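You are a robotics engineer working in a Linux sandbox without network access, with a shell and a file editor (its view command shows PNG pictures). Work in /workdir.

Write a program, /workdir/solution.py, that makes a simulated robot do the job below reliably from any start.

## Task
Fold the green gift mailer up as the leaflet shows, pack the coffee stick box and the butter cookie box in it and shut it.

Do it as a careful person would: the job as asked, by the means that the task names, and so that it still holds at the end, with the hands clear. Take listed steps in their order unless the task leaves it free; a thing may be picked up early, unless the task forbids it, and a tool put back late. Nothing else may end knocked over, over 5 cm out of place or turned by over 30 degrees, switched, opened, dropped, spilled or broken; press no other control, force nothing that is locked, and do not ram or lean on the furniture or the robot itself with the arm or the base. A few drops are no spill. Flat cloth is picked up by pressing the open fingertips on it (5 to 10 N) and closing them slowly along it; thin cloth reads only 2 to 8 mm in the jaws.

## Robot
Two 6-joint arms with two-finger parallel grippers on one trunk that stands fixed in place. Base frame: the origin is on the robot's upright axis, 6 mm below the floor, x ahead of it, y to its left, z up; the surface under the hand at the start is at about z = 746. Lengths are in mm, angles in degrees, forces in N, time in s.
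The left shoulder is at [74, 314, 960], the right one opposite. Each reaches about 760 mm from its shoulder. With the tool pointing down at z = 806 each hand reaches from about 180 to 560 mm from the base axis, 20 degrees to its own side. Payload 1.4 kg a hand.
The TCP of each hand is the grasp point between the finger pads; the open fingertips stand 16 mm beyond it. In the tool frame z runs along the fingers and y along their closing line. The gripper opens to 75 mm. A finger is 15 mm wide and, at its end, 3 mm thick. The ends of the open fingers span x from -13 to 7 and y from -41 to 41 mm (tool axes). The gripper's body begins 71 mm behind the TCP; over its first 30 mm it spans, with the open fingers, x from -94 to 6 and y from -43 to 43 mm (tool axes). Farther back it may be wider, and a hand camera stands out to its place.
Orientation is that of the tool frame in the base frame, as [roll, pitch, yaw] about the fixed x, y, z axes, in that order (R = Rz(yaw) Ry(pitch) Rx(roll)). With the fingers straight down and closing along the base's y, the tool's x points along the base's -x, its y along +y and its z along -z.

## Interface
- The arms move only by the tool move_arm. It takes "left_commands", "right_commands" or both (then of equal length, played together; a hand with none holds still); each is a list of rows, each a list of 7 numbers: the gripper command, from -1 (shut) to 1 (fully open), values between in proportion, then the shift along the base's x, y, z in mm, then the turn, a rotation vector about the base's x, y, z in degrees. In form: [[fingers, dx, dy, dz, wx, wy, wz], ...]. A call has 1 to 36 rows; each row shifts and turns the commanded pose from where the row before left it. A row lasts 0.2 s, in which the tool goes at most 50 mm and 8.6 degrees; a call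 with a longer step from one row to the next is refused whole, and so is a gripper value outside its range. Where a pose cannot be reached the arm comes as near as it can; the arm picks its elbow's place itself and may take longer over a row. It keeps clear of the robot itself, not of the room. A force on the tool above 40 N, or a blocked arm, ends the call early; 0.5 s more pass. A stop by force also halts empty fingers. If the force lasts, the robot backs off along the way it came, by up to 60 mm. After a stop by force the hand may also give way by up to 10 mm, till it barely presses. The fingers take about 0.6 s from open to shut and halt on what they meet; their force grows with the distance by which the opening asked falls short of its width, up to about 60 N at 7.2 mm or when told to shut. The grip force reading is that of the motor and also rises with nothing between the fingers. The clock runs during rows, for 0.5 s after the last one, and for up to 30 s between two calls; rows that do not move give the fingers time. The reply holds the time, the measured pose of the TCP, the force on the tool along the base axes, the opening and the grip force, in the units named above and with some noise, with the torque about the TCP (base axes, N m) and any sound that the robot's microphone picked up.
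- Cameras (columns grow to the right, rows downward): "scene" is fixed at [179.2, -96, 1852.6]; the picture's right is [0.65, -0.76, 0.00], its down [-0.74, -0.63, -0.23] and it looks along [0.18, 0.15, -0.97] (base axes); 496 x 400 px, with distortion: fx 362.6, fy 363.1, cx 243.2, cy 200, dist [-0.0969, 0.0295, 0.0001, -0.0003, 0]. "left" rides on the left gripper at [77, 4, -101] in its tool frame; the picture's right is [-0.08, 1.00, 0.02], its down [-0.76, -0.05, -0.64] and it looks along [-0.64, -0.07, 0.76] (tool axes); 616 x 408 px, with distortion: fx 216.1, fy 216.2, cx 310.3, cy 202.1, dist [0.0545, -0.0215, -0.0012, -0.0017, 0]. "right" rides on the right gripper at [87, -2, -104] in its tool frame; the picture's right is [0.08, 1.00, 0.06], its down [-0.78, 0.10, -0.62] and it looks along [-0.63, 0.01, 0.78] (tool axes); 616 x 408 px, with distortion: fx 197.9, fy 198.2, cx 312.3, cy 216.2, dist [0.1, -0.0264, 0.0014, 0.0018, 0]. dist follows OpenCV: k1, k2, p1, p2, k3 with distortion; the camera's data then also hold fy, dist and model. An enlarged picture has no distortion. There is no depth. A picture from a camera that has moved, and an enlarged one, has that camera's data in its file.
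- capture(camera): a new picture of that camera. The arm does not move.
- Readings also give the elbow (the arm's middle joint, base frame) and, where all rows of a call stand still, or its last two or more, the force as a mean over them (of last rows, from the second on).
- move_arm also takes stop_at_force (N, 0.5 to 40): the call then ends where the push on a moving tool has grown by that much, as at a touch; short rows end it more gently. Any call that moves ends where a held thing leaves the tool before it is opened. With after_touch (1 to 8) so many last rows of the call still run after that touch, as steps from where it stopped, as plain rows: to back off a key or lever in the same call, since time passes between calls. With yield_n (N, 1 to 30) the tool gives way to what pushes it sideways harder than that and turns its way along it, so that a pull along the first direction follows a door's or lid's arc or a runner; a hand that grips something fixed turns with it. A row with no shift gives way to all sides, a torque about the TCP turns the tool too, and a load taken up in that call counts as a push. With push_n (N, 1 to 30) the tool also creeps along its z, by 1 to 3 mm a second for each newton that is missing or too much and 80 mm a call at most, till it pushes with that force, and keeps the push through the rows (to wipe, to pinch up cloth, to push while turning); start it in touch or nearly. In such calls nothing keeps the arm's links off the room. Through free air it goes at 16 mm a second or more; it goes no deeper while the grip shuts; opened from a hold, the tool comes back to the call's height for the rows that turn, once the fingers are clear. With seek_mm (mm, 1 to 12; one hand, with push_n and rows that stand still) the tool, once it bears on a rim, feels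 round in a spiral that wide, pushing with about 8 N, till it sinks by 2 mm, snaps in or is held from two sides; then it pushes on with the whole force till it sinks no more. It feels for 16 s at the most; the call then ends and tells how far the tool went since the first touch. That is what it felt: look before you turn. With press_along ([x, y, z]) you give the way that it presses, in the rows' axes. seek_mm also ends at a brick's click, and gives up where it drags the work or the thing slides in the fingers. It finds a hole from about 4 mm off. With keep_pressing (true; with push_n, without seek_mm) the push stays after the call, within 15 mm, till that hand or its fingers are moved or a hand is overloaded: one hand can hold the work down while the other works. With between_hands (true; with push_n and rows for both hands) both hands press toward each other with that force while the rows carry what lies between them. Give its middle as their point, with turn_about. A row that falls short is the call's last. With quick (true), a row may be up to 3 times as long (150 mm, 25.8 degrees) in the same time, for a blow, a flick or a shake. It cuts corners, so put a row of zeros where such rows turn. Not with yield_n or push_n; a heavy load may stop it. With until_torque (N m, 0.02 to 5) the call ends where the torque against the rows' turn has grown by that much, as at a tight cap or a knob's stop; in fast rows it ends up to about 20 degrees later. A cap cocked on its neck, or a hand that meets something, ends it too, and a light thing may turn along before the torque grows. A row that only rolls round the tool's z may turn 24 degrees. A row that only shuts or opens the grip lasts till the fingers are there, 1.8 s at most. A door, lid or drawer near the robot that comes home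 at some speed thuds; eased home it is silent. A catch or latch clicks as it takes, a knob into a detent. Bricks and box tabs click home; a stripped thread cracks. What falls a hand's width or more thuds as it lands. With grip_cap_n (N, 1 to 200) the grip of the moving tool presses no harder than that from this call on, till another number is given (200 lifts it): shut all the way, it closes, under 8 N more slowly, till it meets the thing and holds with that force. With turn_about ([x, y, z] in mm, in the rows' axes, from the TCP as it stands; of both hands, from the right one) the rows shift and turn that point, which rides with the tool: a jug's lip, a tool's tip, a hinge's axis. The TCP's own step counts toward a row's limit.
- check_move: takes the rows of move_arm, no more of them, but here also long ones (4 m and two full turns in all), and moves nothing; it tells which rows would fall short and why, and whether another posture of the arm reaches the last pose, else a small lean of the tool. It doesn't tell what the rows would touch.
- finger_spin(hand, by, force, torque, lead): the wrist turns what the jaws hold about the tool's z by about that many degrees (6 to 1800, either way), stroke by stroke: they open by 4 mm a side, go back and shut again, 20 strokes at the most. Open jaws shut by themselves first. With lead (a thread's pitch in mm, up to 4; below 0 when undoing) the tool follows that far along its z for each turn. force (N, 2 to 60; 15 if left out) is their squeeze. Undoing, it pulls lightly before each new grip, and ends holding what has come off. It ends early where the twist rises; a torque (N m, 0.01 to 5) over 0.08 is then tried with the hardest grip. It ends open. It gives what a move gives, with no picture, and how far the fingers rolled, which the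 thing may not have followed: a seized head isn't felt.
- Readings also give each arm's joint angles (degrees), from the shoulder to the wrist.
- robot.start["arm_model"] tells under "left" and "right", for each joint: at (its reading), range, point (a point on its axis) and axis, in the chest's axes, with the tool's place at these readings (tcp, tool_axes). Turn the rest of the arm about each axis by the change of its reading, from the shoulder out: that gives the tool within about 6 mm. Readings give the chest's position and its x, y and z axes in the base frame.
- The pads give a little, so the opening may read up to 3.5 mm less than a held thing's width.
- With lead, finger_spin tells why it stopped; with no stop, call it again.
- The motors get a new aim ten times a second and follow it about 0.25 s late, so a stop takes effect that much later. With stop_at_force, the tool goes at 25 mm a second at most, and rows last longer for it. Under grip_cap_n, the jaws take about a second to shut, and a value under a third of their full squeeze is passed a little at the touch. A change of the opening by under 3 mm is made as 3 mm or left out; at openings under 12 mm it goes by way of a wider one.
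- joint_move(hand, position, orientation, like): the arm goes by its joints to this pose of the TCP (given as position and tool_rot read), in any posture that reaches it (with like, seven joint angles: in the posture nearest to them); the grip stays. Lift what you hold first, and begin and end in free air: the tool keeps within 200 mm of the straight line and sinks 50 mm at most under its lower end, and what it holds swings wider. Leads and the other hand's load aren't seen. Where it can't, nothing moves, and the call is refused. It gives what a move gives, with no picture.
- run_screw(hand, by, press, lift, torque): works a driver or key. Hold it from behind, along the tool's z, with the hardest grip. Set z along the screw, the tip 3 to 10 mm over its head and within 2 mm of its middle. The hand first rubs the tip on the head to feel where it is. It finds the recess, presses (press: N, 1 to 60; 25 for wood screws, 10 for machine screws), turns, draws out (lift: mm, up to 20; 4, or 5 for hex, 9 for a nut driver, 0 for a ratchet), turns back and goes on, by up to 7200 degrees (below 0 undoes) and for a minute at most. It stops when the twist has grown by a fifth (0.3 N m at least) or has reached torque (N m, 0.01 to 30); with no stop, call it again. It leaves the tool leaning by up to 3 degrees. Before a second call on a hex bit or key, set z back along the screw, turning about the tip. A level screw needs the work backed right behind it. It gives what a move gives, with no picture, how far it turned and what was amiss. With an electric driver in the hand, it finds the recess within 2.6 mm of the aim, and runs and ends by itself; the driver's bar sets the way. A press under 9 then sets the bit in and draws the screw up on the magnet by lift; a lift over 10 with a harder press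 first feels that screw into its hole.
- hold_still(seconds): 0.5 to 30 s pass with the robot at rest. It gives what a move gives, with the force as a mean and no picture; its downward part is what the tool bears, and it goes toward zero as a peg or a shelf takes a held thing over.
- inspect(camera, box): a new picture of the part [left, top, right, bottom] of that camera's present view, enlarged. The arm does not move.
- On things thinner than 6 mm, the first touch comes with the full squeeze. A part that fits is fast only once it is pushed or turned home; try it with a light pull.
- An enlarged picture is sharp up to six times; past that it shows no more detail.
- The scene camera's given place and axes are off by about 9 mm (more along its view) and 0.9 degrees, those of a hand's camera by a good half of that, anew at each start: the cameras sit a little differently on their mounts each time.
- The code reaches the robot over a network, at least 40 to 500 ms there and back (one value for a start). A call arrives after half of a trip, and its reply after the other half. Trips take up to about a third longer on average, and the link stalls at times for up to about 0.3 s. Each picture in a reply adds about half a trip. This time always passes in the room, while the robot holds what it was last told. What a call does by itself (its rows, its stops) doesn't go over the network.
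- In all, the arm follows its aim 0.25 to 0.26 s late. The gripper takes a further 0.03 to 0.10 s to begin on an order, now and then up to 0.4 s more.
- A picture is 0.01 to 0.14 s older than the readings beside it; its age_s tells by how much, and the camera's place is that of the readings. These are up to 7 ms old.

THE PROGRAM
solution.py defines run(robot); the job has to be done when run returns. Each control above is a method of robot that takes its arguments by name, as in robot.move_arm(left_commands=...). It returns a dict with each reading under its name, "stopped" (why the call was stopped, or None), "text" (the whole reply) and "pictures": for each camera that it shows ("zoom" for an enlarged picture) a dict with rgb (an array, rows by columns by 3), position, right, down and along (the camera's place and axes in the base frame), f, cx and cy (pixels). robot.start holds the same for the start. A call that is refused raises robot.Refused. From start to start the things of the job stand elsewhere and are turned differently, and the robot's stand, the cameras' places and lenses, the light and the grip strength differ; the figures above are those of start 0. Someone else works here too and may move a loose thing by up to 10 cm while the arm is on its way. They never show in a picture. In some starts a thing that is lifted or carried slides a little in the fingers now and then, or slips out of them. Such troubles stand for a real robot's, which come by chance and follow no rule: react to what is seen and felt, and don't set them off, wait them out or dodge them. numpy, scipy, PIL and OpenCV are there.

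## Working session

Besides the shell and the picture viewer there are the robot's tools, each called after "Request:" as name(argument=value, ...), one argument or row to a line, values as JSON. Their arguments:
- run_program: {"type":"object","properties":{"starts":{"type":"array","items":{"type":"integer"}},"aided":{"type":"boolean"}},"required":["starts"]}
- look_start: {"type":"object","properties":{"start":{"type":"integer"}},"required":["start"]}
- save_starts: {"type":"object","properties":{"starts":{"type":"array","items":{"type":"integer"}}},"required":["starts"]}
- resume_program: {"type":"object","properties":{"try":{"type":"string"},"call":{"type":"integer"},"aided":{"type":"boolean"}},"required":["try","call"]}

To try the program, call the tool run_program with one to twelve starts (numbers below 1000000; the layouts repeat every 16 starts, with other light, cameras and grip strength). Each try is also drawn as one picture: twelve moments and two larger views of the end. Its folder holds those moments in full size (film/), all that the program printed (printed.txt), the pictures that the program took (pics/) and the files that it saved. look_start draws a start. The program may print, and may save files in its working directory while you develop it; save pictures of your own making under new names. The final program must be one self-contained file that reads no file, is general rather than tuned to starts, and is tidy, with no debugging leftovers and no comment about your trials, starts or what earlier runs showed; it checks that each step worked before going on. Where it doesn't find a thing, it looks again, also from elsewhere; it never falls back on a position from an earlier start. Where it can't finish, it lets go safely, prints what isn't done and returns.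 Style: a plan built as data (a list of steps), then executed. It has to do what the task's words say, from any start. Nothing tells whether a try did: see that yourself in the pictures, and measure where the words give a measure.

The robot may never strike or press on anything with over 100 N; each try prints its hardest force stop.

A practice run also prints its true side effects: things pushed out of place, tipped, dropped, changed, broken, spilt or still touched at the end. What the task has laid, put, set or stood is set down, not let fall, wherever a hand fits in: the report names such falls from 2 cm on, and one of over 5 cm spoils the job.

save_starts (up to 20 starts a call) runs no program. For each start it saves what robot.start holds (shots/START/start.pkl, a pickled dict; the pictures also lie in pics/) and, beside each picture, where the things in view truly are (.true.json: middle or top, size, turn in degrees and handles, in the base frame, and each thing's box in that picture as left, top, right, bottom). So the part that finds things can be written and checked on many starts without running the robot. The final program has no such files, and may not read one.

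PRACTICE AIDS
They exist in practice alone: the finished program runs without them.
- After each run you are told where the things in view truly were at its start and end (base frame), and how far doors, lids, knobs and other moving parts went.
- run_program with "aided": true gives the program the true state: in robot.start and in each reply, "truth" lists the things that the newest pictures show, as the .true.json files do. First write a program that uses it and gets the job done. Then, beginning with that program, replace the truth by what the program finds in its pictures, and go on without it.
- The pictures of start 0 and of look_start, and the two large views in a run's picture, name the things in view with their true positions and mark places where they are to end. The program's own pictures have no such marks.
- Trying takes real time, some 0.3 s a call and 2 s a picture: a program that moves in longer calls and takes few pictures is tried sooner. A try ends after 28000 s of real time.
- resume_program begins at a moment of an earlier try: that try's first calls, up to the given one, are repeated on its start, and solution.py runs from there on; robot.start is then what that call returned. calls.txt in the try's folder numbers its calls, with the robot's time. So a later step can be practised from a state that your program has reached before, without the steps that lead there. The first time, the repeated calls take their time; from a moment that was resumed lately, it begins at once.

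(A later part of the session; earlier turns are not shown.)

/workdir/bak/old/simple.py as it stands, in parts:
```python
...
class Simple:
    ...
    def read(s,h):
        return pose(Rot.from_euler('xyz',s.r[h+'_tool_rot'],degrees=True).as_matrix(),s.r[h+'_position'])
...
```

```bash
cd /workdir && cat dev/base.py && cat final.py
```

```text
import copy
import math
import re
from collections import namedtuple

import numpy as np
import cv2
from scipy.spatial.transform import Rotation as Rot

SIDES = ("left", "right")
X, Y, Z = np.eye(3)


def vec(*v):
    return np.array(v, float)


def sin(degrees):
    return math.sin(math.radians(degrees))


def cos(degrees):
    return math.cos(math.radians(degrees))


def unit(v):
    v = np.asarray(v, float)
    return v / np.linalg.norm(v)


def cross(a, b):
    return np.array([a[1] * b[2] - a[2] * b[1], a[2] * b[0] - a[0] * b[2], a[0] * b[1] - a[1] * b[0]])


def turn(v):
    """Rotation matrix of a rotation vector in degrees."""
    return cv2.Rodrigues(np.radians(np.asarray(v, float)))[0]


def turn_of(R):
    """Rotation vector, in degrees, of a rotation matrix."""
    return np.degrees(Rot.from_matrix(R).as_rotvec())


def pose(R=None, p=(0, 0, 0)):
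    T = np.eye(4)
    if R is not None:
        T[:3, :3] = R
    T[:3, 3] = p
    return T


def inv(T):
    return pose(T[:3, :3].T, -T[:3, :3].T @ T[:3, 3])


def apply(T, points):
    return np.asarray(points, float) @ T[:3, :3].T + T[:3, 3]


def about(point, axis, degrees):
    """The motion that turns about an axis through a point."""
    R = turn(np.asarray(axis, float) * degrees)
    return pose(R, np.asarray(point, float) - R @ np.asarray(point, float))


def axes(z, x):
    """Tool axes with the fingers along z and the camera's side toward x."""
    z = unit(z)
    x = unit(np.asarray(x, float) - z * np.dot(x, z))
    return np.column_stack([x, cross(z, x), z])


def heading(T):
    return math.degrees(math.atan2(T[1, 0], T[0, 0]))


def spaced(low, high, step):
    return np.linspace(low, high, 1 + math.ceil(abs(high - low) / step)).tolist()


def block(xs, ys, zs):
    return np.array([(x, y, z) for x in xs for y in ys for z in zs], float)


class Chain:
    """Forward and inverse kinematics of one arm."""
    USED = [0, 1, 3, 4, 5, 6]
    STRAIGHT_ELBOW = 20

    def __init__(self, start, side):
        model = start["arm_model"][side]
        self.chest = pose(np.array(start["chest axes"], float).T, start["chest position"])
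        self.at = np.array(model["at"])[self.USED]
        self.low, self.high = (np.array(model["range"])[self.USED] + (1, -1)).T
        self.low[2] = self.STRAIGHT_ELBOW
        self.point = np.array(model["point"])[self.USED]
        self.axis = np.array([unit(model["axis"][i]) for i in self.USED])
        self.tool = pose(Rot.from_matrix(np.array(model["tool_axes"]).T).as_matrix(), model["tcp"])

    def forward(self, q):
        """The tool's pose, and a point on each joint's axis and its direction."""
        T, points, directions = self.chest, [], []
        for point, axis, change in zip(self.point, self.axis, q - self.at):
            points.append(T[:3, :3] @ point + T[:3, 3])
            directions.append(T[:3, :3] @ axis)
            T = T @ about(point, axis, change)
        return T @ self.tool, np.array(points), np.array(directions)

    def jacobian(self, q):
        """The tool's pose and its change (mm, degrees) for a degree of each joint."""
        T, points, directions = self.forward(q)
        return T, np.vstack([np.radians(np.cross(directions, T[:3, 3] - points)).T, directions.T])

    def solve(self, goal, q):
        """Joint angles near q for a pose, and by how much they miss it."""
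        weight = vec(1, 1, 1, 3, 3, 3)
        for _ in range(40):
            T, J = self.jacobian(q)
            miss = np.r_[goal[:3, 3] - T[:3, 3], turn_of(goal[:3, :3] @ T[:3, :3].T)] * weight
            if np.linalg.norm(miss) < 0.05:
                break
            J = J * weight[:, None]
            step = np.linalg.solve(J.T @ J + (0.02 + 0.05 * np.linalg.norm(miss)) * np.eye(6), J.T @ miss)
            moved = np.clip(q + step * min(1, 25 / np.abs(step).max()), self.low, self.high)
            if np.abs(moved - q).max() < 1e-3:
                break
            q = moved
        return q, np.linalg.norm(miss)
# builds the final program from dev/ (strips say(...) lines and lines marked # dev)
import re,sys,ast
src=''.join(open(f'/workdir/dev/{m}.py').read() for m in open('/workdir/dev/ORDER').read().split())
out=''.join(l for l in src.splitlines(True) if not re.match(r'\s*say\(',l) and not l.rstrip().endswith('# dev'))
tree=ast.parse(out)
import builtins
defined=set(dir(builtins))|{n.name for n in ast.walk(tree) if isinstance(n,(ast.FunctionDef,ast.ClassDef))}|{n.id for n in ast.walk(tree) if isinstance(n,ast.Name) and isinstance(n.ctx,ast.Store)}|{n.arg for n in ast.walk(tree) if isinstance(n,ast.arg)}|{(a.asname or a.name) for n in ast.walk(tree) if isinstance(n,(ast.Import,ast.ImportFrom)) for a in n.names}|{n.name for n in ast.walk(tree) if isinstance(n,ast.ExceptHandler)}
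used={n.id for n in ast.walk(tree) if isinstance(n,ast.Name) and isinstance(n.ctx,ast.Load)}
attrs={n.attr for n in ast.walk(tree) if isinstance(n,ast.Attribute) and isinstance(n.ctx,ast.Load)}
stored={n.attr for n in ast.walk(tree) if isinstance(n,ast.Attribute) and isinstance(n.ctx,ast.Store)}
print('undefined',used-defined); print('unused',(defined-set(dir(builtins))-used-attrs-{'run','_',None})|(stored-attrs))
for f in ast.walk(tree):
    if isinstance(f,ast.FunctionDef):
        st={n.id for n in ast.walk(f) if isinstance(n,ast.Name) and isinstance(n.ctx,ast.Store)}|{n.arg for n in ast.walk(f) if isinstance(n,ast.arg)}
        ld={n.id for n in ast.walk(f) if isinstance(n,ast.Name) and isinstance(n.ctx,ast.Load)}
        if st-ld-{'_','self'}: print('unused local',f.name,st-ld-{'_','self'})
print(len(out.splitlines()),'lines; longest',max(map(len,out.splitlines())))
open(sys.argv[1] if len(sys.argv)>1 else '/workdir/solution.py','w').write(out)
```

```bash
cd /workdir && python3 final.py && head -30 solution.py && cat dev/vision.py
```

```text
undefined set()
unused set()
2058 lines; longest 144
import copy
import math
import re
from collections import namedtuple

import numpy as np
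import cv2
from scipy.spatial.transform import Rotation as Rot

SIDES = ("left", "right")
X, Y, Z = np.eye(3)


def vec(*v):
    return np.array(v, float)


def sin(degrees):
    return math.sin(math.radians(degrees))


def cos(degrees):
    return math.cos(math.radians(degrees))


def unit(v):
    v = np.asarray(v, float)
    return v / np.linalg.norm(v)




# ---------------------------------------------------------------- the mailer's shape
# The mailer's frame lies in the middle plane of its floor: x toward the lid, y to the left, z up.

HALF = 1.5


class Panel:
    """A stiff piece of the blank: its outline, which of its edges are cut, and its crease."""

    def __init__(self, parent, pivot, axis, outline, creases):
        self.parent, self.pivot, self.axis = parent, vec(*pivot, 0), vec(*axis, 0)
        self.outline = np.array([(x, y, 0) for x, y in outline], float)
        ends = np.roll(self.outline, -1, 0)
        sense = np.sign(np.cross(self.outline, ends)[:, 2].sum())
        self.outward = np.array([sense * unit(cross(b - a, Z)) for a, b in zip(self.outline, ends)])
        self.limit = (self.outward * self.outline).sum(1)
        points, normals, cut = [], [], []
        for i, (a, b) in enumerate(zip(self.outline, ends)):
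            count = int(np.linalg.norm(b - a) / 5)
            points += [a + (b - a) * (k + 0.5) / count for k in range(count)]
            normals += [self.outward[i]] * count
            cut += [i not in creases] * count
        self.points, self.normals, self.cut = np.array(points), np.array(normals), np.array(cut)


def make_panels():
    def both(half):
        return half + [(x, -y) for x, y in reversed(half)]

    panels = {
        "floor": Panel(None, (0, 0), (1, 0), both([(-54, 88), (54, 88)]), (0, 1, 2, 3)),
        "front": Panel("floor", (-54, 0), (0, 1), both([(-116.6, 85.2), (-54, 85.2)]), (0, 1, 2)),
        "back": Panel("floor", (54, 0), (0, -1), both([(54, 85.2), (117, 85.2)]), (0, 1, 2, 3)),
        "lid": Panel("back", (117, 0), (0, -1), both([(117, 76.5), (221.4, 76.5)]), (0, 1, 2, 3)),
        "tuck": Panel("lid", (221.4, 0), (0, -1), both([(221.4, 72.2), (254, 72.2), (263, 70.4), (270.5, 65.5),
                                                       (275.5, 58), (277.3, 49.5)]), (11,)),
    }
    for side, s in zip(SIDES, (1, -1)):
        def add(name, parent, crease, outline, creases):
            panels[f"{side} {name}"] = Panel(parent, (0, s * crease), (s, 0), [(x, s * y) for x, y in outline], creases)

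        ear = [(56.8, 85), (56.8, 130.5), (60.5, 134.3), (99, 134.3), (113, 110), (115, 85)]
        add("front ear", "front", 85, [(-x, y) for x, y in ear], (5,))
        add("back ear", "back", 85, ear, (5,))
        add("outer", "floor", 88, [(-55, 88), (-55, 151.2), (55, 151.2), (55, 88)], (1, 3))
        add("top", f"{side} outer", 151.2, [(-51.2, 151.2), (-51, 158.1), (51, 158.1), (51.2, 151.2)], (1, 3))
        add("inner", f"{side} top", 158.1, [(-51, 158.1), (-48, 218.2), (48, 218.2), (51, 158.1)], (3,))
        add("wing", "lid", 76.5, [(118.6, 76.5), (120.5, 86), (124.3, 95), (129.5, 103.3), (136.3, 111), (147, 120.5),
                                  (163, 130.3), (195, 130.3), (214.2, 76.5)], (8,))
    return panels


PANELS = make_panels()
CREASES = [name for name in PANELS if name != "floor"]


def frames(place, angles):
    """For each panel, the pose that takes its points from the flat blank to where they are now."""
    found = {"floor": place}
    for name in CREASES:
        panel = PANELS[name]
        found[name] = found[panel.parent] @ about(panel.pivot, panel.axis, angles.get(name, 0.0))
    return found


def ancestors(name):
    return [] if name == "floor" else [name] + ancestors(PANELS[name].parent)


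def hidden(eye, points, owner, placed):
    """Which points lie behind a panel other than their own."""
    covered = np.zeros(len(points), bool)
    for k, (name, panel) in enumerate(PANELS.items()):
        back = inv(placed[name])
        e, p = apply(back, eye), apply(back, points)
        crossing = (p[:, 2] * np.sign(e[2]) < -0.5) & (owner != k)
        hit = e + (p - e) * (e[2] / np.where(crossing, e[2] - p[:, 2], 1))[:, None]
        covered |= crossing & (hit @ panel.outward.T < panel.limit + 2).all(1)
    return covered


def corners_of(placed):
    return np.vstack([apply(placed[name], panel.outline) for name, panel in PANELS.items()])


def hand_pieces(opening):
    """The hand as convex pieces, each given by its corners in the tool frame."""
    pieces = [block((-93, 7), (-40, 40), (-86, -62)), block((-72, -15), (-29, 29), (-180, -86))]
    for s in (1, -1):
        def level(z, x, thickness):
            return block((x, 7), (s * opening / 2, s * (opening / 2 + thickness)), (z,))

        pieces.append(np.vstack([level(16, -5.5, 2.4), level(-10, -28, 7)]))
        pieces.append(np.vstack([level(-10, -28, 7), level(-45, -65, 20), level(-52, -65, 23)]))
        pieces.append(np.vstack([level(-45, -65, 20), level(-53, -92, 23), level(-66, -92, 23)]))
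    return pieces


# ---------------------------------------------------------------- seeing

COARSE = 3


def sample(image, pixels, how=cv2.INTER_LINEAR):
    pixels = np.asarray(pixels, np.float32)
    return cv2.remap(image, pixels[..., 0], pixels[..., 1], how, borderMode=cv2.BORDER_REPLICATE)


def disc(radius):
    return cv2.getStructuringElement(cv2.MORPH_ELLIPSE, (2 * radius + 1,) * 2)


def fill(mask, corners):
    """Marks the convex hull of some pixels."""
    cv2.fillConvexPoly(mask, cv2.convexHull(np.round(corners * 16).astype(np.int32)), 1, shift=4)


def greenness(rgb):
    r, g, b = (rgb[..., k] + 6.0 for k in range(3))
    return np.log(g) - 0.62 * np.log(r) - 0.38 * np.log(b)


class View:
    """A picture with its lens; `place` is the camera's pose (x right, y down, z along its view)."""

    def __init__(self, picture):
        self.rgb = np.ascontiguousarray(picture["rgb"], np.uint8)
        self.smooth = cv2.GaussianBlur(self.rgb.astype(np.float32), (0, 0), 0.7)
        self.size = vec(*self.rgb.shape[1::-1])
        self.f = vec(picture["f"], picture.get("fy", picture["f"]))
        self.centre = vec(picture["cx"], picture["cy"]) - 0.5
        self.dist = np.array(picture.get("dist", np.zeros(5)), float)
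        self.widest = 1.15 * float(np.sum((np.maximum(self.centre, self.size - self.centre) / self.f) ** 2))
        R = np.column_stack([picture["right"], picture["down"], picture["along"]])
        self.place = pose(Rot.from_matrix(R).as_matrix(), picture["position"])
        self.blocked = np.zeros(self.rgb.shape[:2], np.uint8)
        self.white = self.card = self.votes = None

    def lens(self, q):
        """Pixels of points in the camera's frame; those outside its view come out far off the picture."""
        xy = q[..., :2] / np.maximum(q[..., 2:], 1.0)
        x, y = xy[..., 0], xy[..., 1]
        r2 = np.minimum(x * x + y * y, self.widest)
        k1, k2, p1, p2, k3 = self.dist
        radial = 1 + r2 * (k1 + r2 * (k2 + r2 * k3))
        bent = np.stack([x * radial + 2 * p1 * x * y + p2 * (r2 + 2 * x * x),
                         y * radial + p1 * (r2 + 2 * y * y) + 2 * p2 * x * y], -1)
        return np.where((x * x + y * y < 25)[..., None], bent, np.clip(xy, -50, 50)) * self.f + self.centre

    def project(self, points):
        return self.lens(apply(inv(self.place), points))

    def rays(self, pixels):
        """Directions, in the camera's frame, toward these pixels."""
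        K = np.array([[self.f[0], 0, self.centre[0]], [0, self.f[1], self.centre[1]], [0, 0, 1]])
        xy = cv2.undistortPoints(np.array(pixels, float).reshape(-1, 1, 2), K, self.dist).reshape(-1, 2)
        return np.column_stack([xy, np.ones(len(xy))])

    def inside(self, pixels, margin=2):
        return ((pixels >= margin) & (pixels <= self.size - 1 - margin)).all(-1)

    def shows(self, pixels):
        return self.inside(pixels) & (sample(self.blocked, pixels, cv2.INTER_NEAREST) == 0)

    def block(self, pieces, margin):
        """Marks what these convex pieces cover as not to be looked at."""
        mask = np.zeros_like(self.blocked)
        for piece in pieces:
            q = apply(inv(self.place), piece)
            if (q[:, 2] > 10).sum() > 2:
                fill(mask, self.lens(q[q[:, 2] > 10]))
        self.blocked = self.blocked | cv2.dilate(mask, disc(margin))

    def from_above(self, image, height, low, high, cell):
        """An image of this view laid onto a level plane (rows along x, columns along y), and where that is valid."""
        x, y = np.meshgrid(np.arange(low[0], high[0], cell), np.arange(low[1], high[1], cell), indexing="ij")
        pixels = self.project(np.stack([x, y, np.full(x.shape, height)], -1))
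        return sample(image, pixels), self.shows(pixels)

    def find_card(self, middle):
        """Learns the colours of table and card in this light from what lies round a point, and marks the card."""
        colours, valid = self.from_above(self.smooth, middle[2], middle - (80, 300, 0), middle + (200, 300, 0), 6)
        colours = colours[valid] if valid.sum() > 200 else self.smooth[::4, ::4].reshape(-1, 3)
        low, high = np.percentile(colours[:, 0], (82, 95))
        self.white = np.median(colours[(colours[:, 0] >= low) & (colours[:, 0] <= high)], 0)
        dark = greenness(colours[colours[:, 0] < 0.55 * self.white[0]])
        table = greenness(self.white)
        card = max(np.percentile(dark, 55), table + 0.12) if len(dark) > 40 else table + 0.35
        limit = min(card - 0.13, table + 0.2)
        self.card = ((greenness(self.smooth) > limit) & (self.smooth[..., 0] < 0.85 * self.white[0])).astype(np.uint8)
        votes = ((2.0 * self.card - 1) * (1 - self.blocked)).astype(np.float32)
        self.votes = cv2.blur(votes, (COARSE, COARSE))[::COARSE, ::COARSE]
        return self

    def silhouette(self, placed):
        """What the mailer would cover, on the coarse grid."""
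        mask = np.zeros(self.votes.shape, np.uint8)
        ends = np.cumsum([len(panel.outline) for panel in PANELS.values()])
        for corners in np.split(self.project(corners_of(placed)) / COARSE, ends[:-1]):
            fill(mask, corners)
        return mask


def edge_matches(view, placed, reach, names=PANELS):
    """Pairs the visible edges of the panels named with edges of card in the picture, up to `reach` pixels away.

    Gives the points, their panels, the change of the pixel along the edge's normal for a shift of each point,
    and how far along that normal the picture's edge lies (nan where there is none)."""
    eye = view.place[:3, 3]
    points, outward, faces, owner, cut = [], [], [], [], []
    for k, (name, panel) in enumerate(PANELS.items()):
        if name in names:
            T = placed[name]
            facing = np.sign(T[:3, 2] @ (eye - T[:3, 3]))
            used = panel.cut | (facing < 0)
            points.append(apply(T, panel.points[used]))
            outward.append(panel.normals[used] @ T[:3, :3].T)
            faces.append(np.tile(T[:3, 2] * facing, (used.sum(), 1)))
            owner.append(np.full(used.sum(), k))
            cut.append(panel.cut[used])
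    points, outward, faces, owner, cut = (np.concatenate(a) for a in (points, outward, faces, owner, cut))
    toward = (eye - points) / np.linalg.norm(eye - points, axis=1)[:, None]
    near = points + HALF * faces
    rim = np.where(((outward * toward).sum(1) > 0)[:, None], points - HALF * faces, near)
    pixels = view.project(rim)
    keep = view.inside(pixels, 4) & ((faces * toward).sum(1) > 0.15) & ~hidden(eye, near, owner, placed)
    rim, near, outward, faces, owner, cut, pixels = (a[keep] for a in (rim, near, outward, faces, owner, cut, pixels))
    if not len(rim):
        return rim, owner, rim, np.zeros(0)
    slope = np.stack([view.project(rim + 0.1 * e) - pixels for e in (X, Y, Z)], -1) / 0.1
    along = np.einsum("nij,nj->ni", slope, np.cross(outward, faces))
    normal = np.column_stack([along[:, 1], -along[:, 0]]) / np.linalg.norm(along, axis=1)[:, None]
    normal *= np.sign(np.einsum("ni,nij,nj->n", normal, slope, outward))[:, None]
    thickness = np.clip(np.round(((pixels - view.project(near)) * normal).sum(1)), 0, 10).astype(int)
    backed = sample(view.silhouette(placed), ((pixels + 6 * normal) / COARSE)[None], cv2.INTER_NEAREST)[0] > 0
    steps = np.arange(-reach - 16, reach + 6)
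    lines = pixels[:, None] + steps[None, :, None] * normal[:, None]
    colours, free = sample(view.smooth, lines), view.shows(lines)
    card = sample(view.card, lines, cv2.INTER_NEAREST) > 0
    strength = np.zeros(card.shape)
    strength[:, 1:-1] = np.linalg.norm(colours[:, 2:] - colours[:, :-2], axis=2)
    at = np.arange(16, len(steps) - 5)
    rows = np.arange(len(rim))[:, None]
    within = card[rows, at - 3 - thickness[:, None]] & card[rows, at - 5 - thickness[:, None]]
    beyond = card[:, at + 3] | card[:, at + 5]
    good = (within & (beyond == backed[:, None]) & free[:, at - 3] & free[:, at + 3] & (strength[:, at] > 10)
            & (strength[:, at] >= strength[:, at - 1]) & (strength[:, at] > strength[:, at + 1]))
    score = good * strength[:, at] * np.exp(-0.5 * (steps[at] / (0.6 * reach)) ** 2)
    best, rows = at[score.argmax(1)], rows[:, 0]
    a, b, c = (strength[rows, best + k] for k in (-1, 0, 1))
    offset = np.where(score.max(1) > 0, steps[best] + 0.5 * (a - c) / np.minimum(a - 2 * b + c, -1e-6), np.nan)
    keep = (cut | ~backed) & free[:, reach + 13] & free[:, reach + 19]
    return rim[keep], owner[keep], np.einsum("ni,nij->nj", normal, slope)[keep], offset[keep]


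def nudged(T, twist):
    """A pose shifted (mm) and turned about its own origin (degrees), along the base's axes."""
    return pose(turn(twist[3:]) @ T[:3, :3], T[:3, 3] + twist[:3])


def slid(T, x=0.0, y=0.0, yaw=0.0):
    return nudged(T, vec(x, y, 0, 0, 0, yaw))


def twist_between(a, b):
    return np.r_[b[:3, 3] - a[:3, 3], turn_of(b[:3, :3] @ a[:3, :3].T)]


def twist_rows(points, origin, gradient):
    return np.hstack([gradient, np.radians(np.cross(points - origin, gradient))])


def robust_step(J, r, scale, spread, back):
    """The step that best explains r, heeding no outliers and drawn toward `back`, and the certainty of the data."""
    firm, step = np.diag(np.asarray(spread, float) ** -2), np.zeros(len(spread))
    for _ in range(4):
        w = 1 / (1 + ((r - J @ step) / scale) ** 2) ** 2
        certainty = (J.T * w) @ J
        step = np.linalg.solve(certainty + firm, (J.T * w) @ r + firm @ back)
    return step, certainty


def fit_camera(view, placed, spread, reaches=(30, 20, 12, 8, 5, 3, 3)):
    """Moves the camera till the model's edges lie on the picture's. Gives the share that fit, and the certainty."""
    prior = view.place
    for reach in reaches:
        points, _, gradient, offset = edge_matches(view, placed, reach)
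        found = np.isfinite(offset)
        J, r = -twist_rows(points[found], view.place[:3, 3], gradient[found]), offset[found]
        step, certainty = robust_step(J, r, 0.25 * reach, spread, twist_between(view.place, prior))
        view.place = nudged(view.place, step)
    return (np.abs(r - J @ step) < 1).sum() / max(len(offset), 30), certainty


def climb(worth, start, steps):
    """The pose on the table, near the given one, that is worth the most."""
    best, most = start, worth(start)
    for step in steps:
        for _ in range(8):
            before = most
            for way in np.vstack([np.eye(3), -np.eye(3)]):
                tried = slid(best, *(way * step * (1, 1, 0.4)))
                value = worth(tried)
                if value > most:
                    best, most = tried, value
            if most == before:
                break
    return best, most


class Sighting:
    """Finds the mailer's pose and the angles of its creases in pictures from several cameras."""

    def __init__(self, views, place, angles):
        self.views, self.place, self.angles = [copy.copy(view) for view in views], place, dict(angles)
        self.given = [view.place for view in views]
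        self.fit = {}

    def cover(self, place, angles):
        """By how many square centimetres the card outweighs all else where the mailer would show."""
        placed = frames(place, angles)
        return sum(float(view.votes[view.silhouette(placed) > 0].sum())
                   * (COARSE * np.linalg.norm(view.place[:3, 3] - self.place[:3, 3]) / view.f[0] / 10) ** 2
                   for view in self.views)

    def search(self, unsure, far):
        """Finds the pose and the angles roughly, by the mailer's silhouette."""
        def worth(place):
            return self.cover(place, self.angles)

        if far:
            self.place = max((slid(self.place, x, y, yaw) for x in range(-120, 121, 40) for y in range(-120, 121, 40)
                              for yaw in range(-45, 46, 15)), key=worth)
        for steps in ((12, 6), (6, 3)):
            for name, (low, high) in unsure.items():
                self.angles[name] = max(spaced(low, high, 6), key=lambda a: self.cover(self.place, {**self.angles, name: a}))
            self.place, _ = climb(worth, self.place, steps)

    def scan(self, name, low, high):
        """Tries all angles of one crease."""
        moved = [n for n in PANELS if name in ancestors(n)]

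        def worth(angle):
            angles = {**self.angles, name: angle}
            offset = np.concatenate([edge_matches(view, frames(self.place, angles), 3, moved)[3] for view in self.views])
            return 5 * self.cover(self.place, angles) + np.nansum(np.exp(-(offset / 2.5) ** 2)) - 0.35 * len(offset)

        self.angles[name] = max(spaced(low, high, 3), key=worth)

    def refine(self, reaches, unsure=(), names=PANELS):
        """Fits pose, angles and the cameras' small errors to the edges of the panels named."""
        first, known, count = self.place, vec(*self.angles.values()), len(CREASES)
        spread = np.r_[30, 30, 0.01, 0.01, 0.01, 10, [6 if n in unsure else 0.25 for n in self.angles],
                       np.tile([0.3] * 3 + [0.1] * 3, len(self.views))]
        for reach in reaches:
            placed, rows, offsets, owners = frames(self.place, self.angles), [], [], []
            for k, view in enumerate(self.views):
                points, owner, gradient, offset = edge_matches(view, placed, reach, names)
                J = np.zeros((len(points), len(spread)))
                J[:, :6] = twist_rows(points, self.place[:3, 3], gradient)
                for i, name in enumerate(self.angles):
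                    T, moved = placed[name], np.array([name in ancestors(n) for n in PANELS])[owner]
                    lever = twist_rows(points, apply(T, PANELS[name].pivot), gradient)[:, 3:]
                    J[:, 6 + i] = moved * (lever @ T[:3, :3] @ PANELS[name].axis)
                J[:, 6 + count + 6 * k:][:, :6] = -twist_rows(points, view.place[:3, 3], gradient)
                rows.append(J), offsets.append(offset), owners.append(owner)
            J, offset, owner = (np.concatenate(a) for a in (rows, offsets, owners))
            found = np.isfinite(offset)
            back = np.concatenate([twist_between(self.place, first), known - vec(*self.angles.values())]
                                  + [twist_between(view.place, given) for view, given in zip(self.views, self.given)])
            step, _ = robust_step(J[found], offset[found], 0.35 * reach, spread, back)
            self.place = slid(self.place, *step[[0, 1, 5]])
            self.angles = {name: angle + change for (name, angle), change in zip(self.angles.items(), step[6:])}
            for view, twist in zip(self.views, step[6 + count:].reshape(-1, 6)):
                view.place = nudged(view.place, twist)
        close = np.abs(offset - J @ step) < 1.3
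        self.fit = {name: (close[owner == k].sum(), (owner == k).sum()) for k, name in enumerate(PANELS)}
        return close.sum() / max(len(close), 60)

    def measure(self, unsure, far=False):
        """`unsure` gives the range of each crease that may have changed. Tells which share of the edges fit."""
        steady = [name for name in PANELS if not set(ancestors(name)) & set(unsure)]
        self.search(unsure, far)
        self.refine((12, 8, 5, 3), names=steady)
        for name, (low, high) in unsure.items():
            self.scan(name, low, high)
        share = self.refine((6, 4, 3, 3), unsure)
        self.angles.update({name: float(np.clip(self.angles[name], low - 3, high + 3)) for name, (low, high) in unsure.items()})
        return share
```

```bash
cd /workdir && cat dev/calib.py
```

```text
# ---------------------------------------------------------------- finding the blank and calibrating on it

BEFORE = vec(420, 0, 744)
LOW, HIGH = vec(0, -780, 0), vec(960, 780, 0)


def best_cover(votes, outlines, cell, yaws):
    """Where on a map from above flat outlines cover the most votes, with none in a rim round them, and how well (1 at best)."""
    middle = (np.vstack(outlines).min(0) + np.vstack(outlines).max(0)) / 2
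    radius = int(np.linalg.norm(np.vstack(outlines) - middle, axis=1).max() / cell) + 5
    votes, best = np.pad(votes.astype(np.float32), radius), (None, -np.inf)
    for yaw in yaws:
        T = pose(turn(Z * yaw)) @ pose(p=-middle)
        shape = np.zeros((2 * radius + 1,) * 2, np.uint8)
        for outline in outlines:
            fill(shape, apply(T, outline)[:, 1::-1] / cell + radius)
        template = (2.0 * shape - cv2.dilate(shape, disc(4))).astype(np.float32)
        _, score, _, (column, row) = cv2.minMaxLoc(cv2.matchTemplate(votes, template / np.abs(template).sum(), cv2.TM_CCORR))
        if score > best[1]:
            best = (pose(p=LOW + cell * vec(row, column, 0)) @ T, score)
    return best


def spot_blank(view):
    """The flat blank's rough pose in one picture, and how well it fits."""
    card, valid = view.from_above(view.find_card(BEFORE).card, BEFORE[2], LOW, HIGH, 5)
    place, score = best_cover((2.0 * card - 1) * valid, [panel.outline for panel in PANELS.values()], 5, range(-180, 180, 4))
    return pose(p=BEFORE * Z) @ place, score


def fit_to_blank(view, place):
    """Corrects a view's place by the flat blank that it shows. Gives the share of edges that fit, and the certainty."""
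    sighting = Sighting([view.find_card(place[:3, 3])], place, {})
    sighting.search({}, False)
    view.place = place @ inv(sighting.place) @ view.place
    return fit_camera(view, frames(place, {}), [15, 15, 15, 4, 4, 4])


def find_fingertip(view, tip, root):
    """The pixel of the dark finger's end near `tip`, if it stands before something plain; `root` lies farther up the finger."""
    length = np.linalg.norm(tip - root)
    ahead = (tip - root) / length
    across = vec(-ahead[1], ahead[0])
    a, b = length * np.mgrid[-1.2:0.9:0.01, -1.2:1.2:0.01]
    light = sample(view.smooth, tip + a[..., None] * ahead + b[..., None] * across)[..., 1]
    darkest, ground = np.percentile(light, (4, 60))
    count, labels, stats, _ = cv2.connectedComponentsWithStats((light < (darkest + ground) / 2).astype(np.uint8))
    if count < 2 or ground < darkest + 60:
        return None
    finger = labels == 1 + stats[1:, cv2.CC_STAT_AREA].argmax()
    end = a[finger].max()
    if end > 0.7 * length or not finger[0].any() or np.ptp(b[finger & (a > end - 0.25 * length)]) > 0.6 * length:
        return None
    return tip + end * ahead + b[finger & (a > end - 0.1 * length)].mean() * across


def place_eye(body, side):
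    """Finds the camera's place on a hand from where it sees the open fingertips. Tells whether it saw both."""
    arm, rays = body.arms[side], ([], [])
    tips = np.array([(5.6, s * (WIDE / 2 + 1.1), 15.6) for s in (1, -1)])
    for x, y in ((400, 480), (420, 420), (370, 400), (420, 340), (350, 320), (400, 260), (330, 470), (420, 550), (350, 550)):
        body.travel(890, **{side: Station(tip_at((x, sign(side) * y, 890), vec(sin(-8), 0, -cos(-8))), WIDE)})
        body.wait(0.5)
        view = body.view(side, apply(arm.tool, tips))
        view.place = arm.eye
        for found, tip, root in zip(rays, view.project(tips), view.project(tips - 22 * Z)):
            pixel = find_fingertip(view, tip, root)
            if pixel is not None:
                found.append(arm.eye[:3, :3] @ view.rays(pixel)[0])
        if min(map(len, rays)) >= 3:
            break
    if not all(rays):
        return False
    flat = [np.eye(3) - np.outer(ray, ray) for ray in (unit(np.median(found, 0)) for found in rays)]
    place = np.linalg.solve(sum(flat), sum(F @ tip for F, tip in zip(flat, tips)))
    say('EYE', side, place - arm.eye[:3, 3], np.linalg.norm(flat[0] @ (tips[0] - place)), (x, y), arm.opening, [(len(r), round(140 * float(np.ptp([unit(v) for v in r], axis=0).max()), 1)) for r in rays])
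    if np.linalg.norm(flat[0] @ (tips[0] - place)) > 2 or np.linalg.norm(place - arm.eye[:3, 3]) > 22:
        return False
    arm.eye[:3, 3] = place
    return True


def parked(body, side):
    """The resting place at which an arm hides the least of the work from the scene camera."""
    def shown(T):
        view = copy.copy(body.cameras["scene"])
        view.block(body.arms[side].pieces(T), 5)
        return view.from_above(view.blocked, BEFORE[2], BEFORE - 200, BEFORE + 250, 10)[1].mean() - T[0, 3] / 3000

    return Station(max((tip_at((x, sign(side) * 480, 930)) for x in (250, 400)), key=shown))


def overlooking(side, forward):
    """High over the table, with the fingers turned forward by so many degrees."""
    return Station(tip_at((290 + forward, sign(side) * 190, 950), vec(sin(forward), 0, -cos(forward))), WIDE)


def looking_poses(arm, place, count):
    """Poses over the blank, with the camera toward it, that differ as much as possible in what they tell."""
    rng, poses = np.random.default_rng(1), []
    outline = apply(place, np.vstack([panel.points[panel.cut] for panel in PANELS.values()]))
    hand = np.vstack(hand_pieces(WIDE) + CAMERA_PIECES + [block((-75, 0), (-35, 35), (-260,))])
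    for _ in range(2500):
        point = apply(place, (rng.uniform(-110, 130), sign(arm.side) * rng.uniform(-40, 170), rng.uniform(60, 130)))
        R = turn((rng.uniform(-45, 45), rng.uniform(-40, 35), 0)) @ turn(Z * rng.uniform(-150, 150))
        T = tip_at(point, R @ -Z, R @ -X)
        q, parts = apply(inv(T @ arm.eye), outline), apply(T, hand)
        shown = (np.abs(q[:, 0]) < 1.2 * q[:, 2]) & (q[:, 1] > -0.85 * q[:, 2]) & (q[:, 1] < 0.3 * q[:, 2])
        if (shown.mean() > 0.55 and parts[:, 2].min() > place[2, 3] + 45 and parts[:, 0].min() > 200
                and apply(inv(place), parts)[:, 0].max() < 260):
            q, miss = arm.chain.solve(T, EASY)
            if miss < 0.5 and (q > arm.chain.low + 10).all() and (q < arm.chain.high - 10).all() and q[2] > 45:
                poses.append((T, q, arm.terms(q) * vec(2, 2, 2, 8, 8, 8)[:, None]))
        if len(poses) == 70:
            break
    chosen, certainty = [], np.diag(arm.SPREAD ** -2)
    for _ in range(min(count, len(poses))):
        T, q, A = poses.pop(int(np.argmax([np.linalg.slogdet(certainty + A.T @ A)[1] for _, _, A in poses])))
        chosen.append((T, q))
        certainty = certainty + A.T @ A
    route, q = [], arm.q
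    while chosen:
        T, q = chosen.pop(int(np.argmin([np.linalg.norm(to - q) for _, to in chosen])))
        route.append(T)
    return route


def calibrate(body, side, place, count):
    """Learns one arm's errors from its camera's pictures of the flat blank. Tells whether most of them agree."""
    arm = body.arms[side]
    arm.sights = []
    for T in looking_poses(arm, place, count):
        body.travel(place[2, 3] + 85, **{side: Station(T, WIDE)})
        body.wait(0.5)
        view = body.view(side)
        expected = view.place
        share, certainty = fit_to_blank(view, place)
        say(' cal', side, share, twist_between(expected @ inv(arm.eye), view.place @ inv(arm.eye)))
        if share > 0.35 and (not arm.sights or np.linalg.norm(twist_between(expected, view.place)) < 30):
            arm.sights.append((view.place, certainty, arm.q, arm.reading))
            arm.learn()
    while arm.sights:
        misfits = arm.learn()
        say('misfits', np.array(misfits))
        if max(misfits) < 9:
            break
        arm.sights.pop(int(np.argmax(misfits)))
    return len(arm.sights) >= 0.6 * count


# ---------------------------------------------------------------- the table and the two boxes

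class Carton:
    """A box to be packed, either brown or yellow."""

    def __init__(self, name, size, colour):
        self.name, self.size, self.colour = name, vec(*size), colour
        self.place = self.lost_at = self.print = self.side = self.inside = None
        self.packed = False

    def lose(self):
        if self.place is not None:
            self.place, self.lost_at = None, self.place[:3, 3]

    def corners(self, place, margin=0.0):
        return apply(place, block((-1, 1), (-1, 1), (-1, 1)) * (self.size / 2 + vec(margin, margin, 0)))

    def rim(self, place):
        return apply(place, block(np.linspace(-1, 1, 7), (-1, 1), (0,)) * self.size / 2)

    def grips(self):
        """Poses of the tool, in the box's frame, that take it across its width; the best come first."""
        return [pose(R, (5 - self.size[2] / 2) * Z - R @ CORNER) for lean in (10, 20, 0, 30, 40) for way in (1, -1)
                for R in [attitude(way * X, lean)]]

    def outline_fit(self, views, place):
        """For each of the box's four sides, how well the pictures show an edge there with nothing beyond it (up to 1)."""
        scores, counts = np.zeros(4), np.full(4, 0.5)
        for view in views:
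            pixels = view.project(self.corners(place))
            a = cv2.convexHull(pixels.astype(np.float32), returnPoints=False)[:, 0]
            b, share = np.roll(a, -1), np.linspace(0.1, 0.9, 9)[:, None, None]
            a, b = a[a // 2 != b // 2], b[a // 2 != b // 2]
            along = pixels[b] - pixels[a]
            normal = along[:, ::-1] * (1, -1) / (np.linalg.norm(along, axis=1)[:, None] + 1e-6)
            lines = [pixels[a] + share * along + step * normal for step in (-1.3, 1.3, 3.9, 6.5)]
            steps = np.linalg.norm(np.diff([np.log(sample(view.smooth, line) + 12) for line in lines], axis=0), axis=-1)
            seen = view.shows(lines[0]) & view.shows(lines[-1])
            sides = np.where(a // 4 == b // 4, a // 4, 2 + a // 2 % 2)
            scores += np.bincount(sides, ((steps[0] - steps[1:].max(0)) / (steps.max(0) + 0.06) * seen).sum(0), 4)
            counts += np.bincount(sides, seen.sum(0), 4)
        return scores / counts

    def fit(self, views, place, heights=(0,)):
        """The pose near the given one at which the box's outline fits the pictures best, and how well its weaker sides do."""
        def worth(tried):
            return self.outline_fit(views, tried).sum()

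        found, sight = [], place[:3, 3] - views[0].place[:3, 3]
        for height in heights:
            tried = pose(p=sight * height / sight[2]) @ place
            for shifts in (block((0,), range(-12, 13, 2), range(-8, 9, 2)), block(range(-20, 21), (0,), (0,))):
                tried = max((tried @ pose(turn(Z * yaw), (x, y, 0)) for x, y, yaw in shifts), key=worth)
            found.append(climb(worth, tried, (2, 1, 0.5)))
        place, _ = max(found, key=lambda best: best[1])
        return place, np.sort(self.outline_fit(views, place))[:2].mean()

    def top(self, view, place, margin=-2):
        """The fine detail that a picture shows on the box's top and in a margin round it, with a pixel for each mm."""
        x, y = np.meshgrid(*(np.arange(-half, half + 0.1) for half in self.size[:2] / 2 + margin), indexing="ij")
        pixels = view.project(apply(place, np.stack([x, y, np.full(x.shape, self.size[2] / 2)], -1)))
        light = np.log(sample(view.smooth, pixels)[..., :2].mean(2) + 12)
        detail = cv2.GaussianBlur(light, (0, 0), 1) - cv2.GaussianBlur(light, (0, 0), 2)
        return detail / (np.sqrt(cv2.GaussianBlur(detail ** 2, (0, 0), 3)) + 0.005) * view.shows(pixels)

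    def match(self, view, place):
        """The pose, within 3 cm of the given one, at which a picture shows the box's print, and how well (up to 1)."""
        def likeness(tried):
            _, score, _, (y, x) = cv2.minMaxLoc(cv2.matchTemplate(self.top(view, tried, 28), self.print, cv2.TM_CCORR_NORMED))
            return tried @ pose(p=(x - 30, y - 30, 0)), score

        for changes in (block((0, 180), range(-40, 41, 4), (0,)), block((0,), range(-2, 3), range(-6, 7, 2))):
            place, score = max((likeness(place @ pose(turn(Z * (a + b)), Z * height)) for a, b, height in changes),
                               key=lambda found: found[1])
        return place, score

    def colour_at(self, views, place):
        """Whether a box at this pose looks brown or yellow against the table."""
        spots = apply(place, block(np.linspace(-0.8, 0.8, 15), np.linspace(-0.6, 0.6, 5), (1,)) * self.size / 2)
        lacking = np.zeros(3)
        for view in views:
            around = cv2.morphologyEx(view.smooth, cv2.MORPH_CLOSE, np.ones((101, 101)))
            pixels = view.project(spots)[None]
            lacking += (1 - (sample(view.smooth, pixels) + 3) / (sample(around, pixels) + 3))[view.shows(pixels)].sum(0)
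        _, green, blue = lacking
        return "brown" if green > 0.61 * blue else "yellow"

    def outline_map(self, edges, yaw, cell):
        """For each spot of a map of edges, how well all four sides of the box's top show round it (up to 2)."""
        ends = self.corners(pose(turn(Z * yaw)))[[4, 6, 2, 0], 1::-1] / cell + 24
        across = cv2.GaussianBlur((edges * np.exp(-2j * np.radians(yaw))).real, (0, 0), 0.7)
        sides = []
        for k in range(4):
            line = cv2.line(np.zeros((49, 49), np.uint8), *np.round(16 * ends[[k, k - 3]]).astype(int), 255, 1, cv2.LINE_AA, 4)
            sides.append((-1) ** k * cv2.filter2D(across, -1, line / line.sum()))
        return np.min(sides, 0) + np.mean(sides, 0)

    def find(self, views, table, retries):
        """Looks for the box all over a table of the given height. Near where it was lost, a fainter outline will do."""
        edges = edge_map(views, table + self.size[2], 3)
        maps = np.array([self.outline_map(edges, yaw, 3) for yaw in range(0, 180, 4)])
        worth = maps.max(0)
        for _ in range(6):
            _, score, _, (column, row) = cv2.minMaxLoc(worth)
            cv2.circle(worth, (column, row), 13, -2, -1)
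            place = pose(turn(Z * 4 * maps[:, row, column].argmax()), LOW + (3 * row, 3 * column, table + self.size[2] / 2))
            say('box', self.name, place[:3, 3], heading(place), score)
            near = self.lost_at is not None and np.linalg.norm(place[:3, 3] - self.lost_at) < 150
            if score > (0.5 if near else 0.65) - 0.03 * min(retries, 3) and self.colour_at(views, place) == self.colour:
                self.place = place
                return True
        return False


def edge_map(views, height, cell):
    """The edges that pictures agree on in a level plane, as complex numbers whose phase is twice their normal's direction."""
    total = seen = 0
    for view in views:
        light, valid = view.from_above(np.log(view.smooth + 12), height, LOW, HIGH, cell)
        dx, dy = np.gradient(light, axis=(0, 1))
        edges, valid = ((dx + 1j * dy) ** 2).sum(2), cv2.erode(valid.astype(np.uint8), disc(1))
        total, seen = total + valid * edges / (np.abs(edges) + 0.0036), seen + valid
    return total / (seen + 0.5)


class Table:
    """A map of how far each spot of the table lies from its edge and from what else stands on it."""
    CELL = 3.0

    def __init__(self, views, place, cartons):
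        self.shape = views[0].from_above(views[0].card, 0, LOW, HIGH, self.CELL)[1].shape
        blank = self.drawn([apply(place, panel.outline) for panel in PANELS.values()])
        ring = cv2.dilate(blank, disc(9)) > cv2.dilate(blank, disc(5))
        bare, rough = np.zeros(self.shape), np.zeros(self.shape)
        for view in views:
            colours, valid = view.from_above(view.smooth, place[2, 3] - HALF, LOW, HIGH, self.CELL)
            colours = cv2.GaussianBlur(np.log(colours + 8), (0, 0), 1)
            slope = np.hypot(*np.gradient(colours, axis=(0, 1))).mean(2)
            plain = cv2.morphologyEx((valid & (slope < 0.02)).astype(np.uint8), cv2.MORPH_OPEN, disc(3))
            count, labels = cv2.connectedComponents(plain, connectivity=4)
            bright = colours.mean(2) > np.log(view.white + 8).mean() - 0.22
            beside = np.bincount(labels[ring & bright], minlength=count) > 0.06 * ring.sum()
            bare += beside[labels] & (labels > 0)
            rough += valid & (slope >= 0.02)
        loose = blank | self.drawn([carton.corners(carton.place, 6) for carton in cartons])
        free = ((bare > 0) & (2 * bare >= rough)).astype(np.uint8) | loose
        free |= cv2.morphologyEx(free, cv2.MORPH_CLOSE, disc(8)) & cv2.dilate(loose, disc(12))
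        self.room = self.distances(free)

    def distances(self, free):
        return self.CELL * (cv2.distanceTransform(free, cv2.DIST_L2, 5) - cv2.distanceTransform(1 - free, cv2.DIST_L2, 5))

    def cells(self, points):
        return (points - LOW)[..., 1::-1] / self.CELL

    def drawn(self, outlines):
        mask = np.zeros(self.shape, np.uint8)
        for outline in outlines:
            fill(mask, self.cells(outline))
        return mask

    def lack(self, points, wanted, room=None):
        """By how much the worst of these points has less room round it than wanted."""
        return max(0.0, wanted - float(sample(self.room if room is None else room, self.cells(points)[None]).min()))

    def crowding(self, place):
        """How badly the flat blank would overhang the table's edge or meet other things."""
        far = np.vstack([PANELS[name].outline for name in ("tuck", "left wing", "right wing")] + [block((55,), (-225, 225), (0,))])
        return (2 * self.lack(apply(place, far), 6) + 2 * self.lack(apply(place, PANELS["floor"].outline), 6)
                + 0.1 * self.lack(apply(place, block((-125,), (-30,), (0,))), 0))

    def work_place(self, wanted):
        """The pose of the blank, as square and as near to the wanted place as the room round it allows."""
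        def worth(tried):
            x, y, yaw = off = vec(*(tried[:3, 3] - wanted)[:2], heading(tried))
            beyond_reach = max(x + 0.64 * abs(y) - 70, x + abs(y) - 65, -32 - x, 4.4 * abs(yaw) - 58 - x, 0)
            return -self.crowding(tried) - np.sum((off / (14, 22, 4)) ** 2) / 2 - beyond_reach

        rough = (slid(pose(p=wanted), *off) for off in block(range(-32, 65, 8), range(-90, 91, 15), range(-9, 10, 3)))
        return climb(worth, max(rough, key=worth), (4, 2))[0]

    def way(self, place, goal):
        """Poses, some 15 mm apart, on the clearest of a few curves from one pose of the blank to another."""
        twist = twist_between(place, goal)
        shares = np.linspace(0, 1, 2 + int((np.linalg.norm(twist[:3]) + 2.3 * abs(twist[5])) / 15))
        ways = [[slid(nudged(place, twist * k), 4 * k * (1 - k) * x, 0, 4 * k * (1 - k) * yaw) for k in shares]
                for x in (0, -15, 15, -30) for yaw in (0, -8, 8)]
        return min(ways, key=lambda way: round(max(self.crowding(T) for T in way) / 6))

    def apart_from(self, way, angles, things):
        """A map of the distance from the mailer on its way, from where the hands will work on it and from some things."""
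        swept = [apply(T, PANELS[name].outline) for place in way for name, T in frames(place, angles).items()]
        return self.distances(1 - self.drawn(swept + [apply(way[-1], block((-70, 40), (-270, 270), (0,)))] + things))
```

```bash
cd /workdir && python3 - <<'E'
p='dev/base.py'; s=open(p).read()
if not s.startswith('"""'):
    s='''"""Folds the green gift mailer up, packs the coffee stick box and the butter cookie box in it and shuts it.

The arms are calibrated on the flat blank, a model of the mailer's panels is fitted to the pictures after each fold,
and `run` at the end of the file works through the plan, a list of steps that each have a check."""
'''+s
    open(p,'w').write(s)
E
python3 final.py && tail -130 solution.py && cp solution.py bak/final_067.py
```

```text
undefined set()
unused set()
2062 lines; longest 144
        elif carton.inside is not None:
            self.skirt(carton.side, self.above(carton, ROUND_LID, 60), 100)
        return carton.inside is not None and self.centre(carton)

    def centre(self, carton):
        """Looks at a box in the tray, and moves it to the middle unless it lies there."""
        bed, inside = self.bed(carton), self.place @ carton.inside
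        self.move(carton.side, [self.above(carton, 0)])
        view = self.body.view(carton.side)
        place, score = carton.match(view, bed)
        carton.place = place if score > 0.48 else None
        carton.packed = score > 0.48 and np.abs(carton.corners(inv(self.place) @ place)[:, 1]).max() < 69.5
        if carton.place is not None and not carton.packed:
            off = (*(place - bed)[:2, 3], (heading(place) - heading(bed) + 90) % 180 - 90)
            self.take(carton, slid(bed, *off) @ inv(bed) @ inside, 60)
            self.set_down(inside, 0)
        self.move(carton.side, [self.above(carton, 0), self.above(carton, ROUND_LID)], 30)
        self.unsure = {"lid": (-9, 15)}
        return self.look() and carton.packed

    def fold_wing(self, side):
        """Folds a wing of the lid to a right angle, while the other hand holds the lid by its tuck flap."""
        wing, rest = f"{side} wing", self.angles[f"{side} wing"]
        if rest < 84:
            if side in self.pinched:
                self.let_go(side, gap=30, rise=55)
                self.aside(side, height=UPRIGHT_LID)
            self.unsure = {"lid": (-9, 15), "tuck": (-12, 12), wing: (0, 120)}
            if other(side) not in self.pinched:
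                self.hold_tuck(other(side))
            self.swing_wing(side, 169 if rest < 60 else 175)
            self.look()
        return self.angles[wing] >= 84

    def fold_tuck(self):
        if self.angles["tuck"] < 32:
            self.unsure = {"lid": (-9, 21), "tuck": (0, 66)}
            if "left" not in self.pinched:
                self.hold_tuck("left")
            if "right" not in self.holding:
                self.hold("right", (-10, -85, 65.3), 90)
            self.roll_tuck("left")
            self.aside("left", height=UPRIGHT_LID)
            self.look()
        return self.angles["tuck"] >= 32

    def shut(self):
        if "right" not in self.holding:
            self.hold("right", (-10, -85, 65.3), 90)
        self.unsure = {"lid": (0, 93), "tuck": (30, 120)}
        self.draw_lid("left")
        self.aside("left")
        self.let_go("right")
        self.look()
        return self.angles["lid"] > 78

    def free_hands(self, sides):
        """Sets down what is carried, and lets go of the mailer; last with the hand that holds it."""
        if self.load:
            self.set_down(self.load[1], 90)
        for side in sorted(sides, key=lambda side: side in self.holding):
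            if side in self.holding or side in self.pinched or self.tip(side)[2] < 100:
                self.let_go(side, gap=max(self.body.arms[side].opening + 8, 30 * (side in self.pinched)), rise=max(160 - self.tip(side)[2], 50))

    def withdraw(self):
        self.free_hands(SIDES)
        next(self.overviews())
        return True

    def recover(self):
        """Frees the hands and looks at the mailer. A raised back wall stays held, or the blank would tip over."""
        self.free_hands([side for side in SIDES if not self.holds_back(side)])
        if self.unsure:
            self.look()


Step = namedtuple("Step", "name action arguments tries")
PLAN = [
    *[Step(f"find the {side} fingertips in their camera", Job.learn_eye, (side,), 3) for side in SIDES],
    Step("find the blank", Job.find_blank, (), 2),
    *[Step(f"get to know the {side} arm", Job.learn_arm, (side, 5), 3) for side in SIDES],
    Step("survey the table", Job.survey, (), 3),
    *[Step(f"get the {name} box out of the way", Job.clear_way, (name,), 7) for name in ("coffee", "cookie")],
    Step("slide the blank before the robot", Job.place_blank, (Job.find_blank,), 6),
    *[Step(f"calibrate the {side} arm", Job.learn_arm, (side, 11), 3) for side in SIDES],
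    *[Step(f"lift the edge of the {side} back ear", Job.pry_back_ear, (side,), 12) for side in SIDES],
    Step("lift the edge of the front wall", Job.pry_front, (), 14),
    Step("fold the front wall up", Job.fold_front, (), 4),
    *[Step(f"fold the {side} front ear in", Job.fold_front_ear, (side,), 5) for side in SIDES],
    *[Step(f"fold the {side} back ear in", Job.fold_back_ear, (side,), 4) for side in SIDES],
    Step("set the front wall upright", Job.right_front, (), 3),
    Step("straighten the blank", Job.place_blank, (Job.look,), 5),
    *[Step(f"raise and lock the {side} side wall", Job.fold_side, (side,), 4) for side in SIDES],
    Step("straighten the tray", Job.place_tray, (1,), 4),
    *[Step(f"pack the {name} box", Job.pack, (name,), 9) for name in ("coffee", "cookie")],
    Step("straighten the full tray", Job.place_tray, (2,), 4),
    *[Step(f"fold the lid's {side} wing", Job.fold_wing, (side,), 4) for side in SIDES],
    Step("fold the tuck flap", Job.fold_tuck, (), 3),
    Step("shut the lid", Job.shut, (), 3),
    Step("take the hands away", Job.withdraw, (), 3),
]


def attempt(job, action, *arguments):
    """True if the action reached its goal, False if not yet, and None if it ran into trouble."""
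    try:
        return action(job, *arguments)
    except (Trouble, job.body.robot.Refused, ValueError, cv2.error) as trouble:
        print(f"Trouble: {trouble}")
        return None


def execute(job, steps):
    for k, step in enumerate(steps):
        for retries in range(step.tries):
            job.retries = retries
            done = attempt(job, step.action, *step.arguments)
            if done:
                break
            if done is None:
                attempt(job, Job.recover)
        else:
            attempt(job, Job.withdraw)
            print("Not done:", "; ".join(left.name for left in steps[k:]))
            return
    print("The mailer is folded, packed and shut.")


def run(robot):
    execute(Job(robot), PLAN)
```

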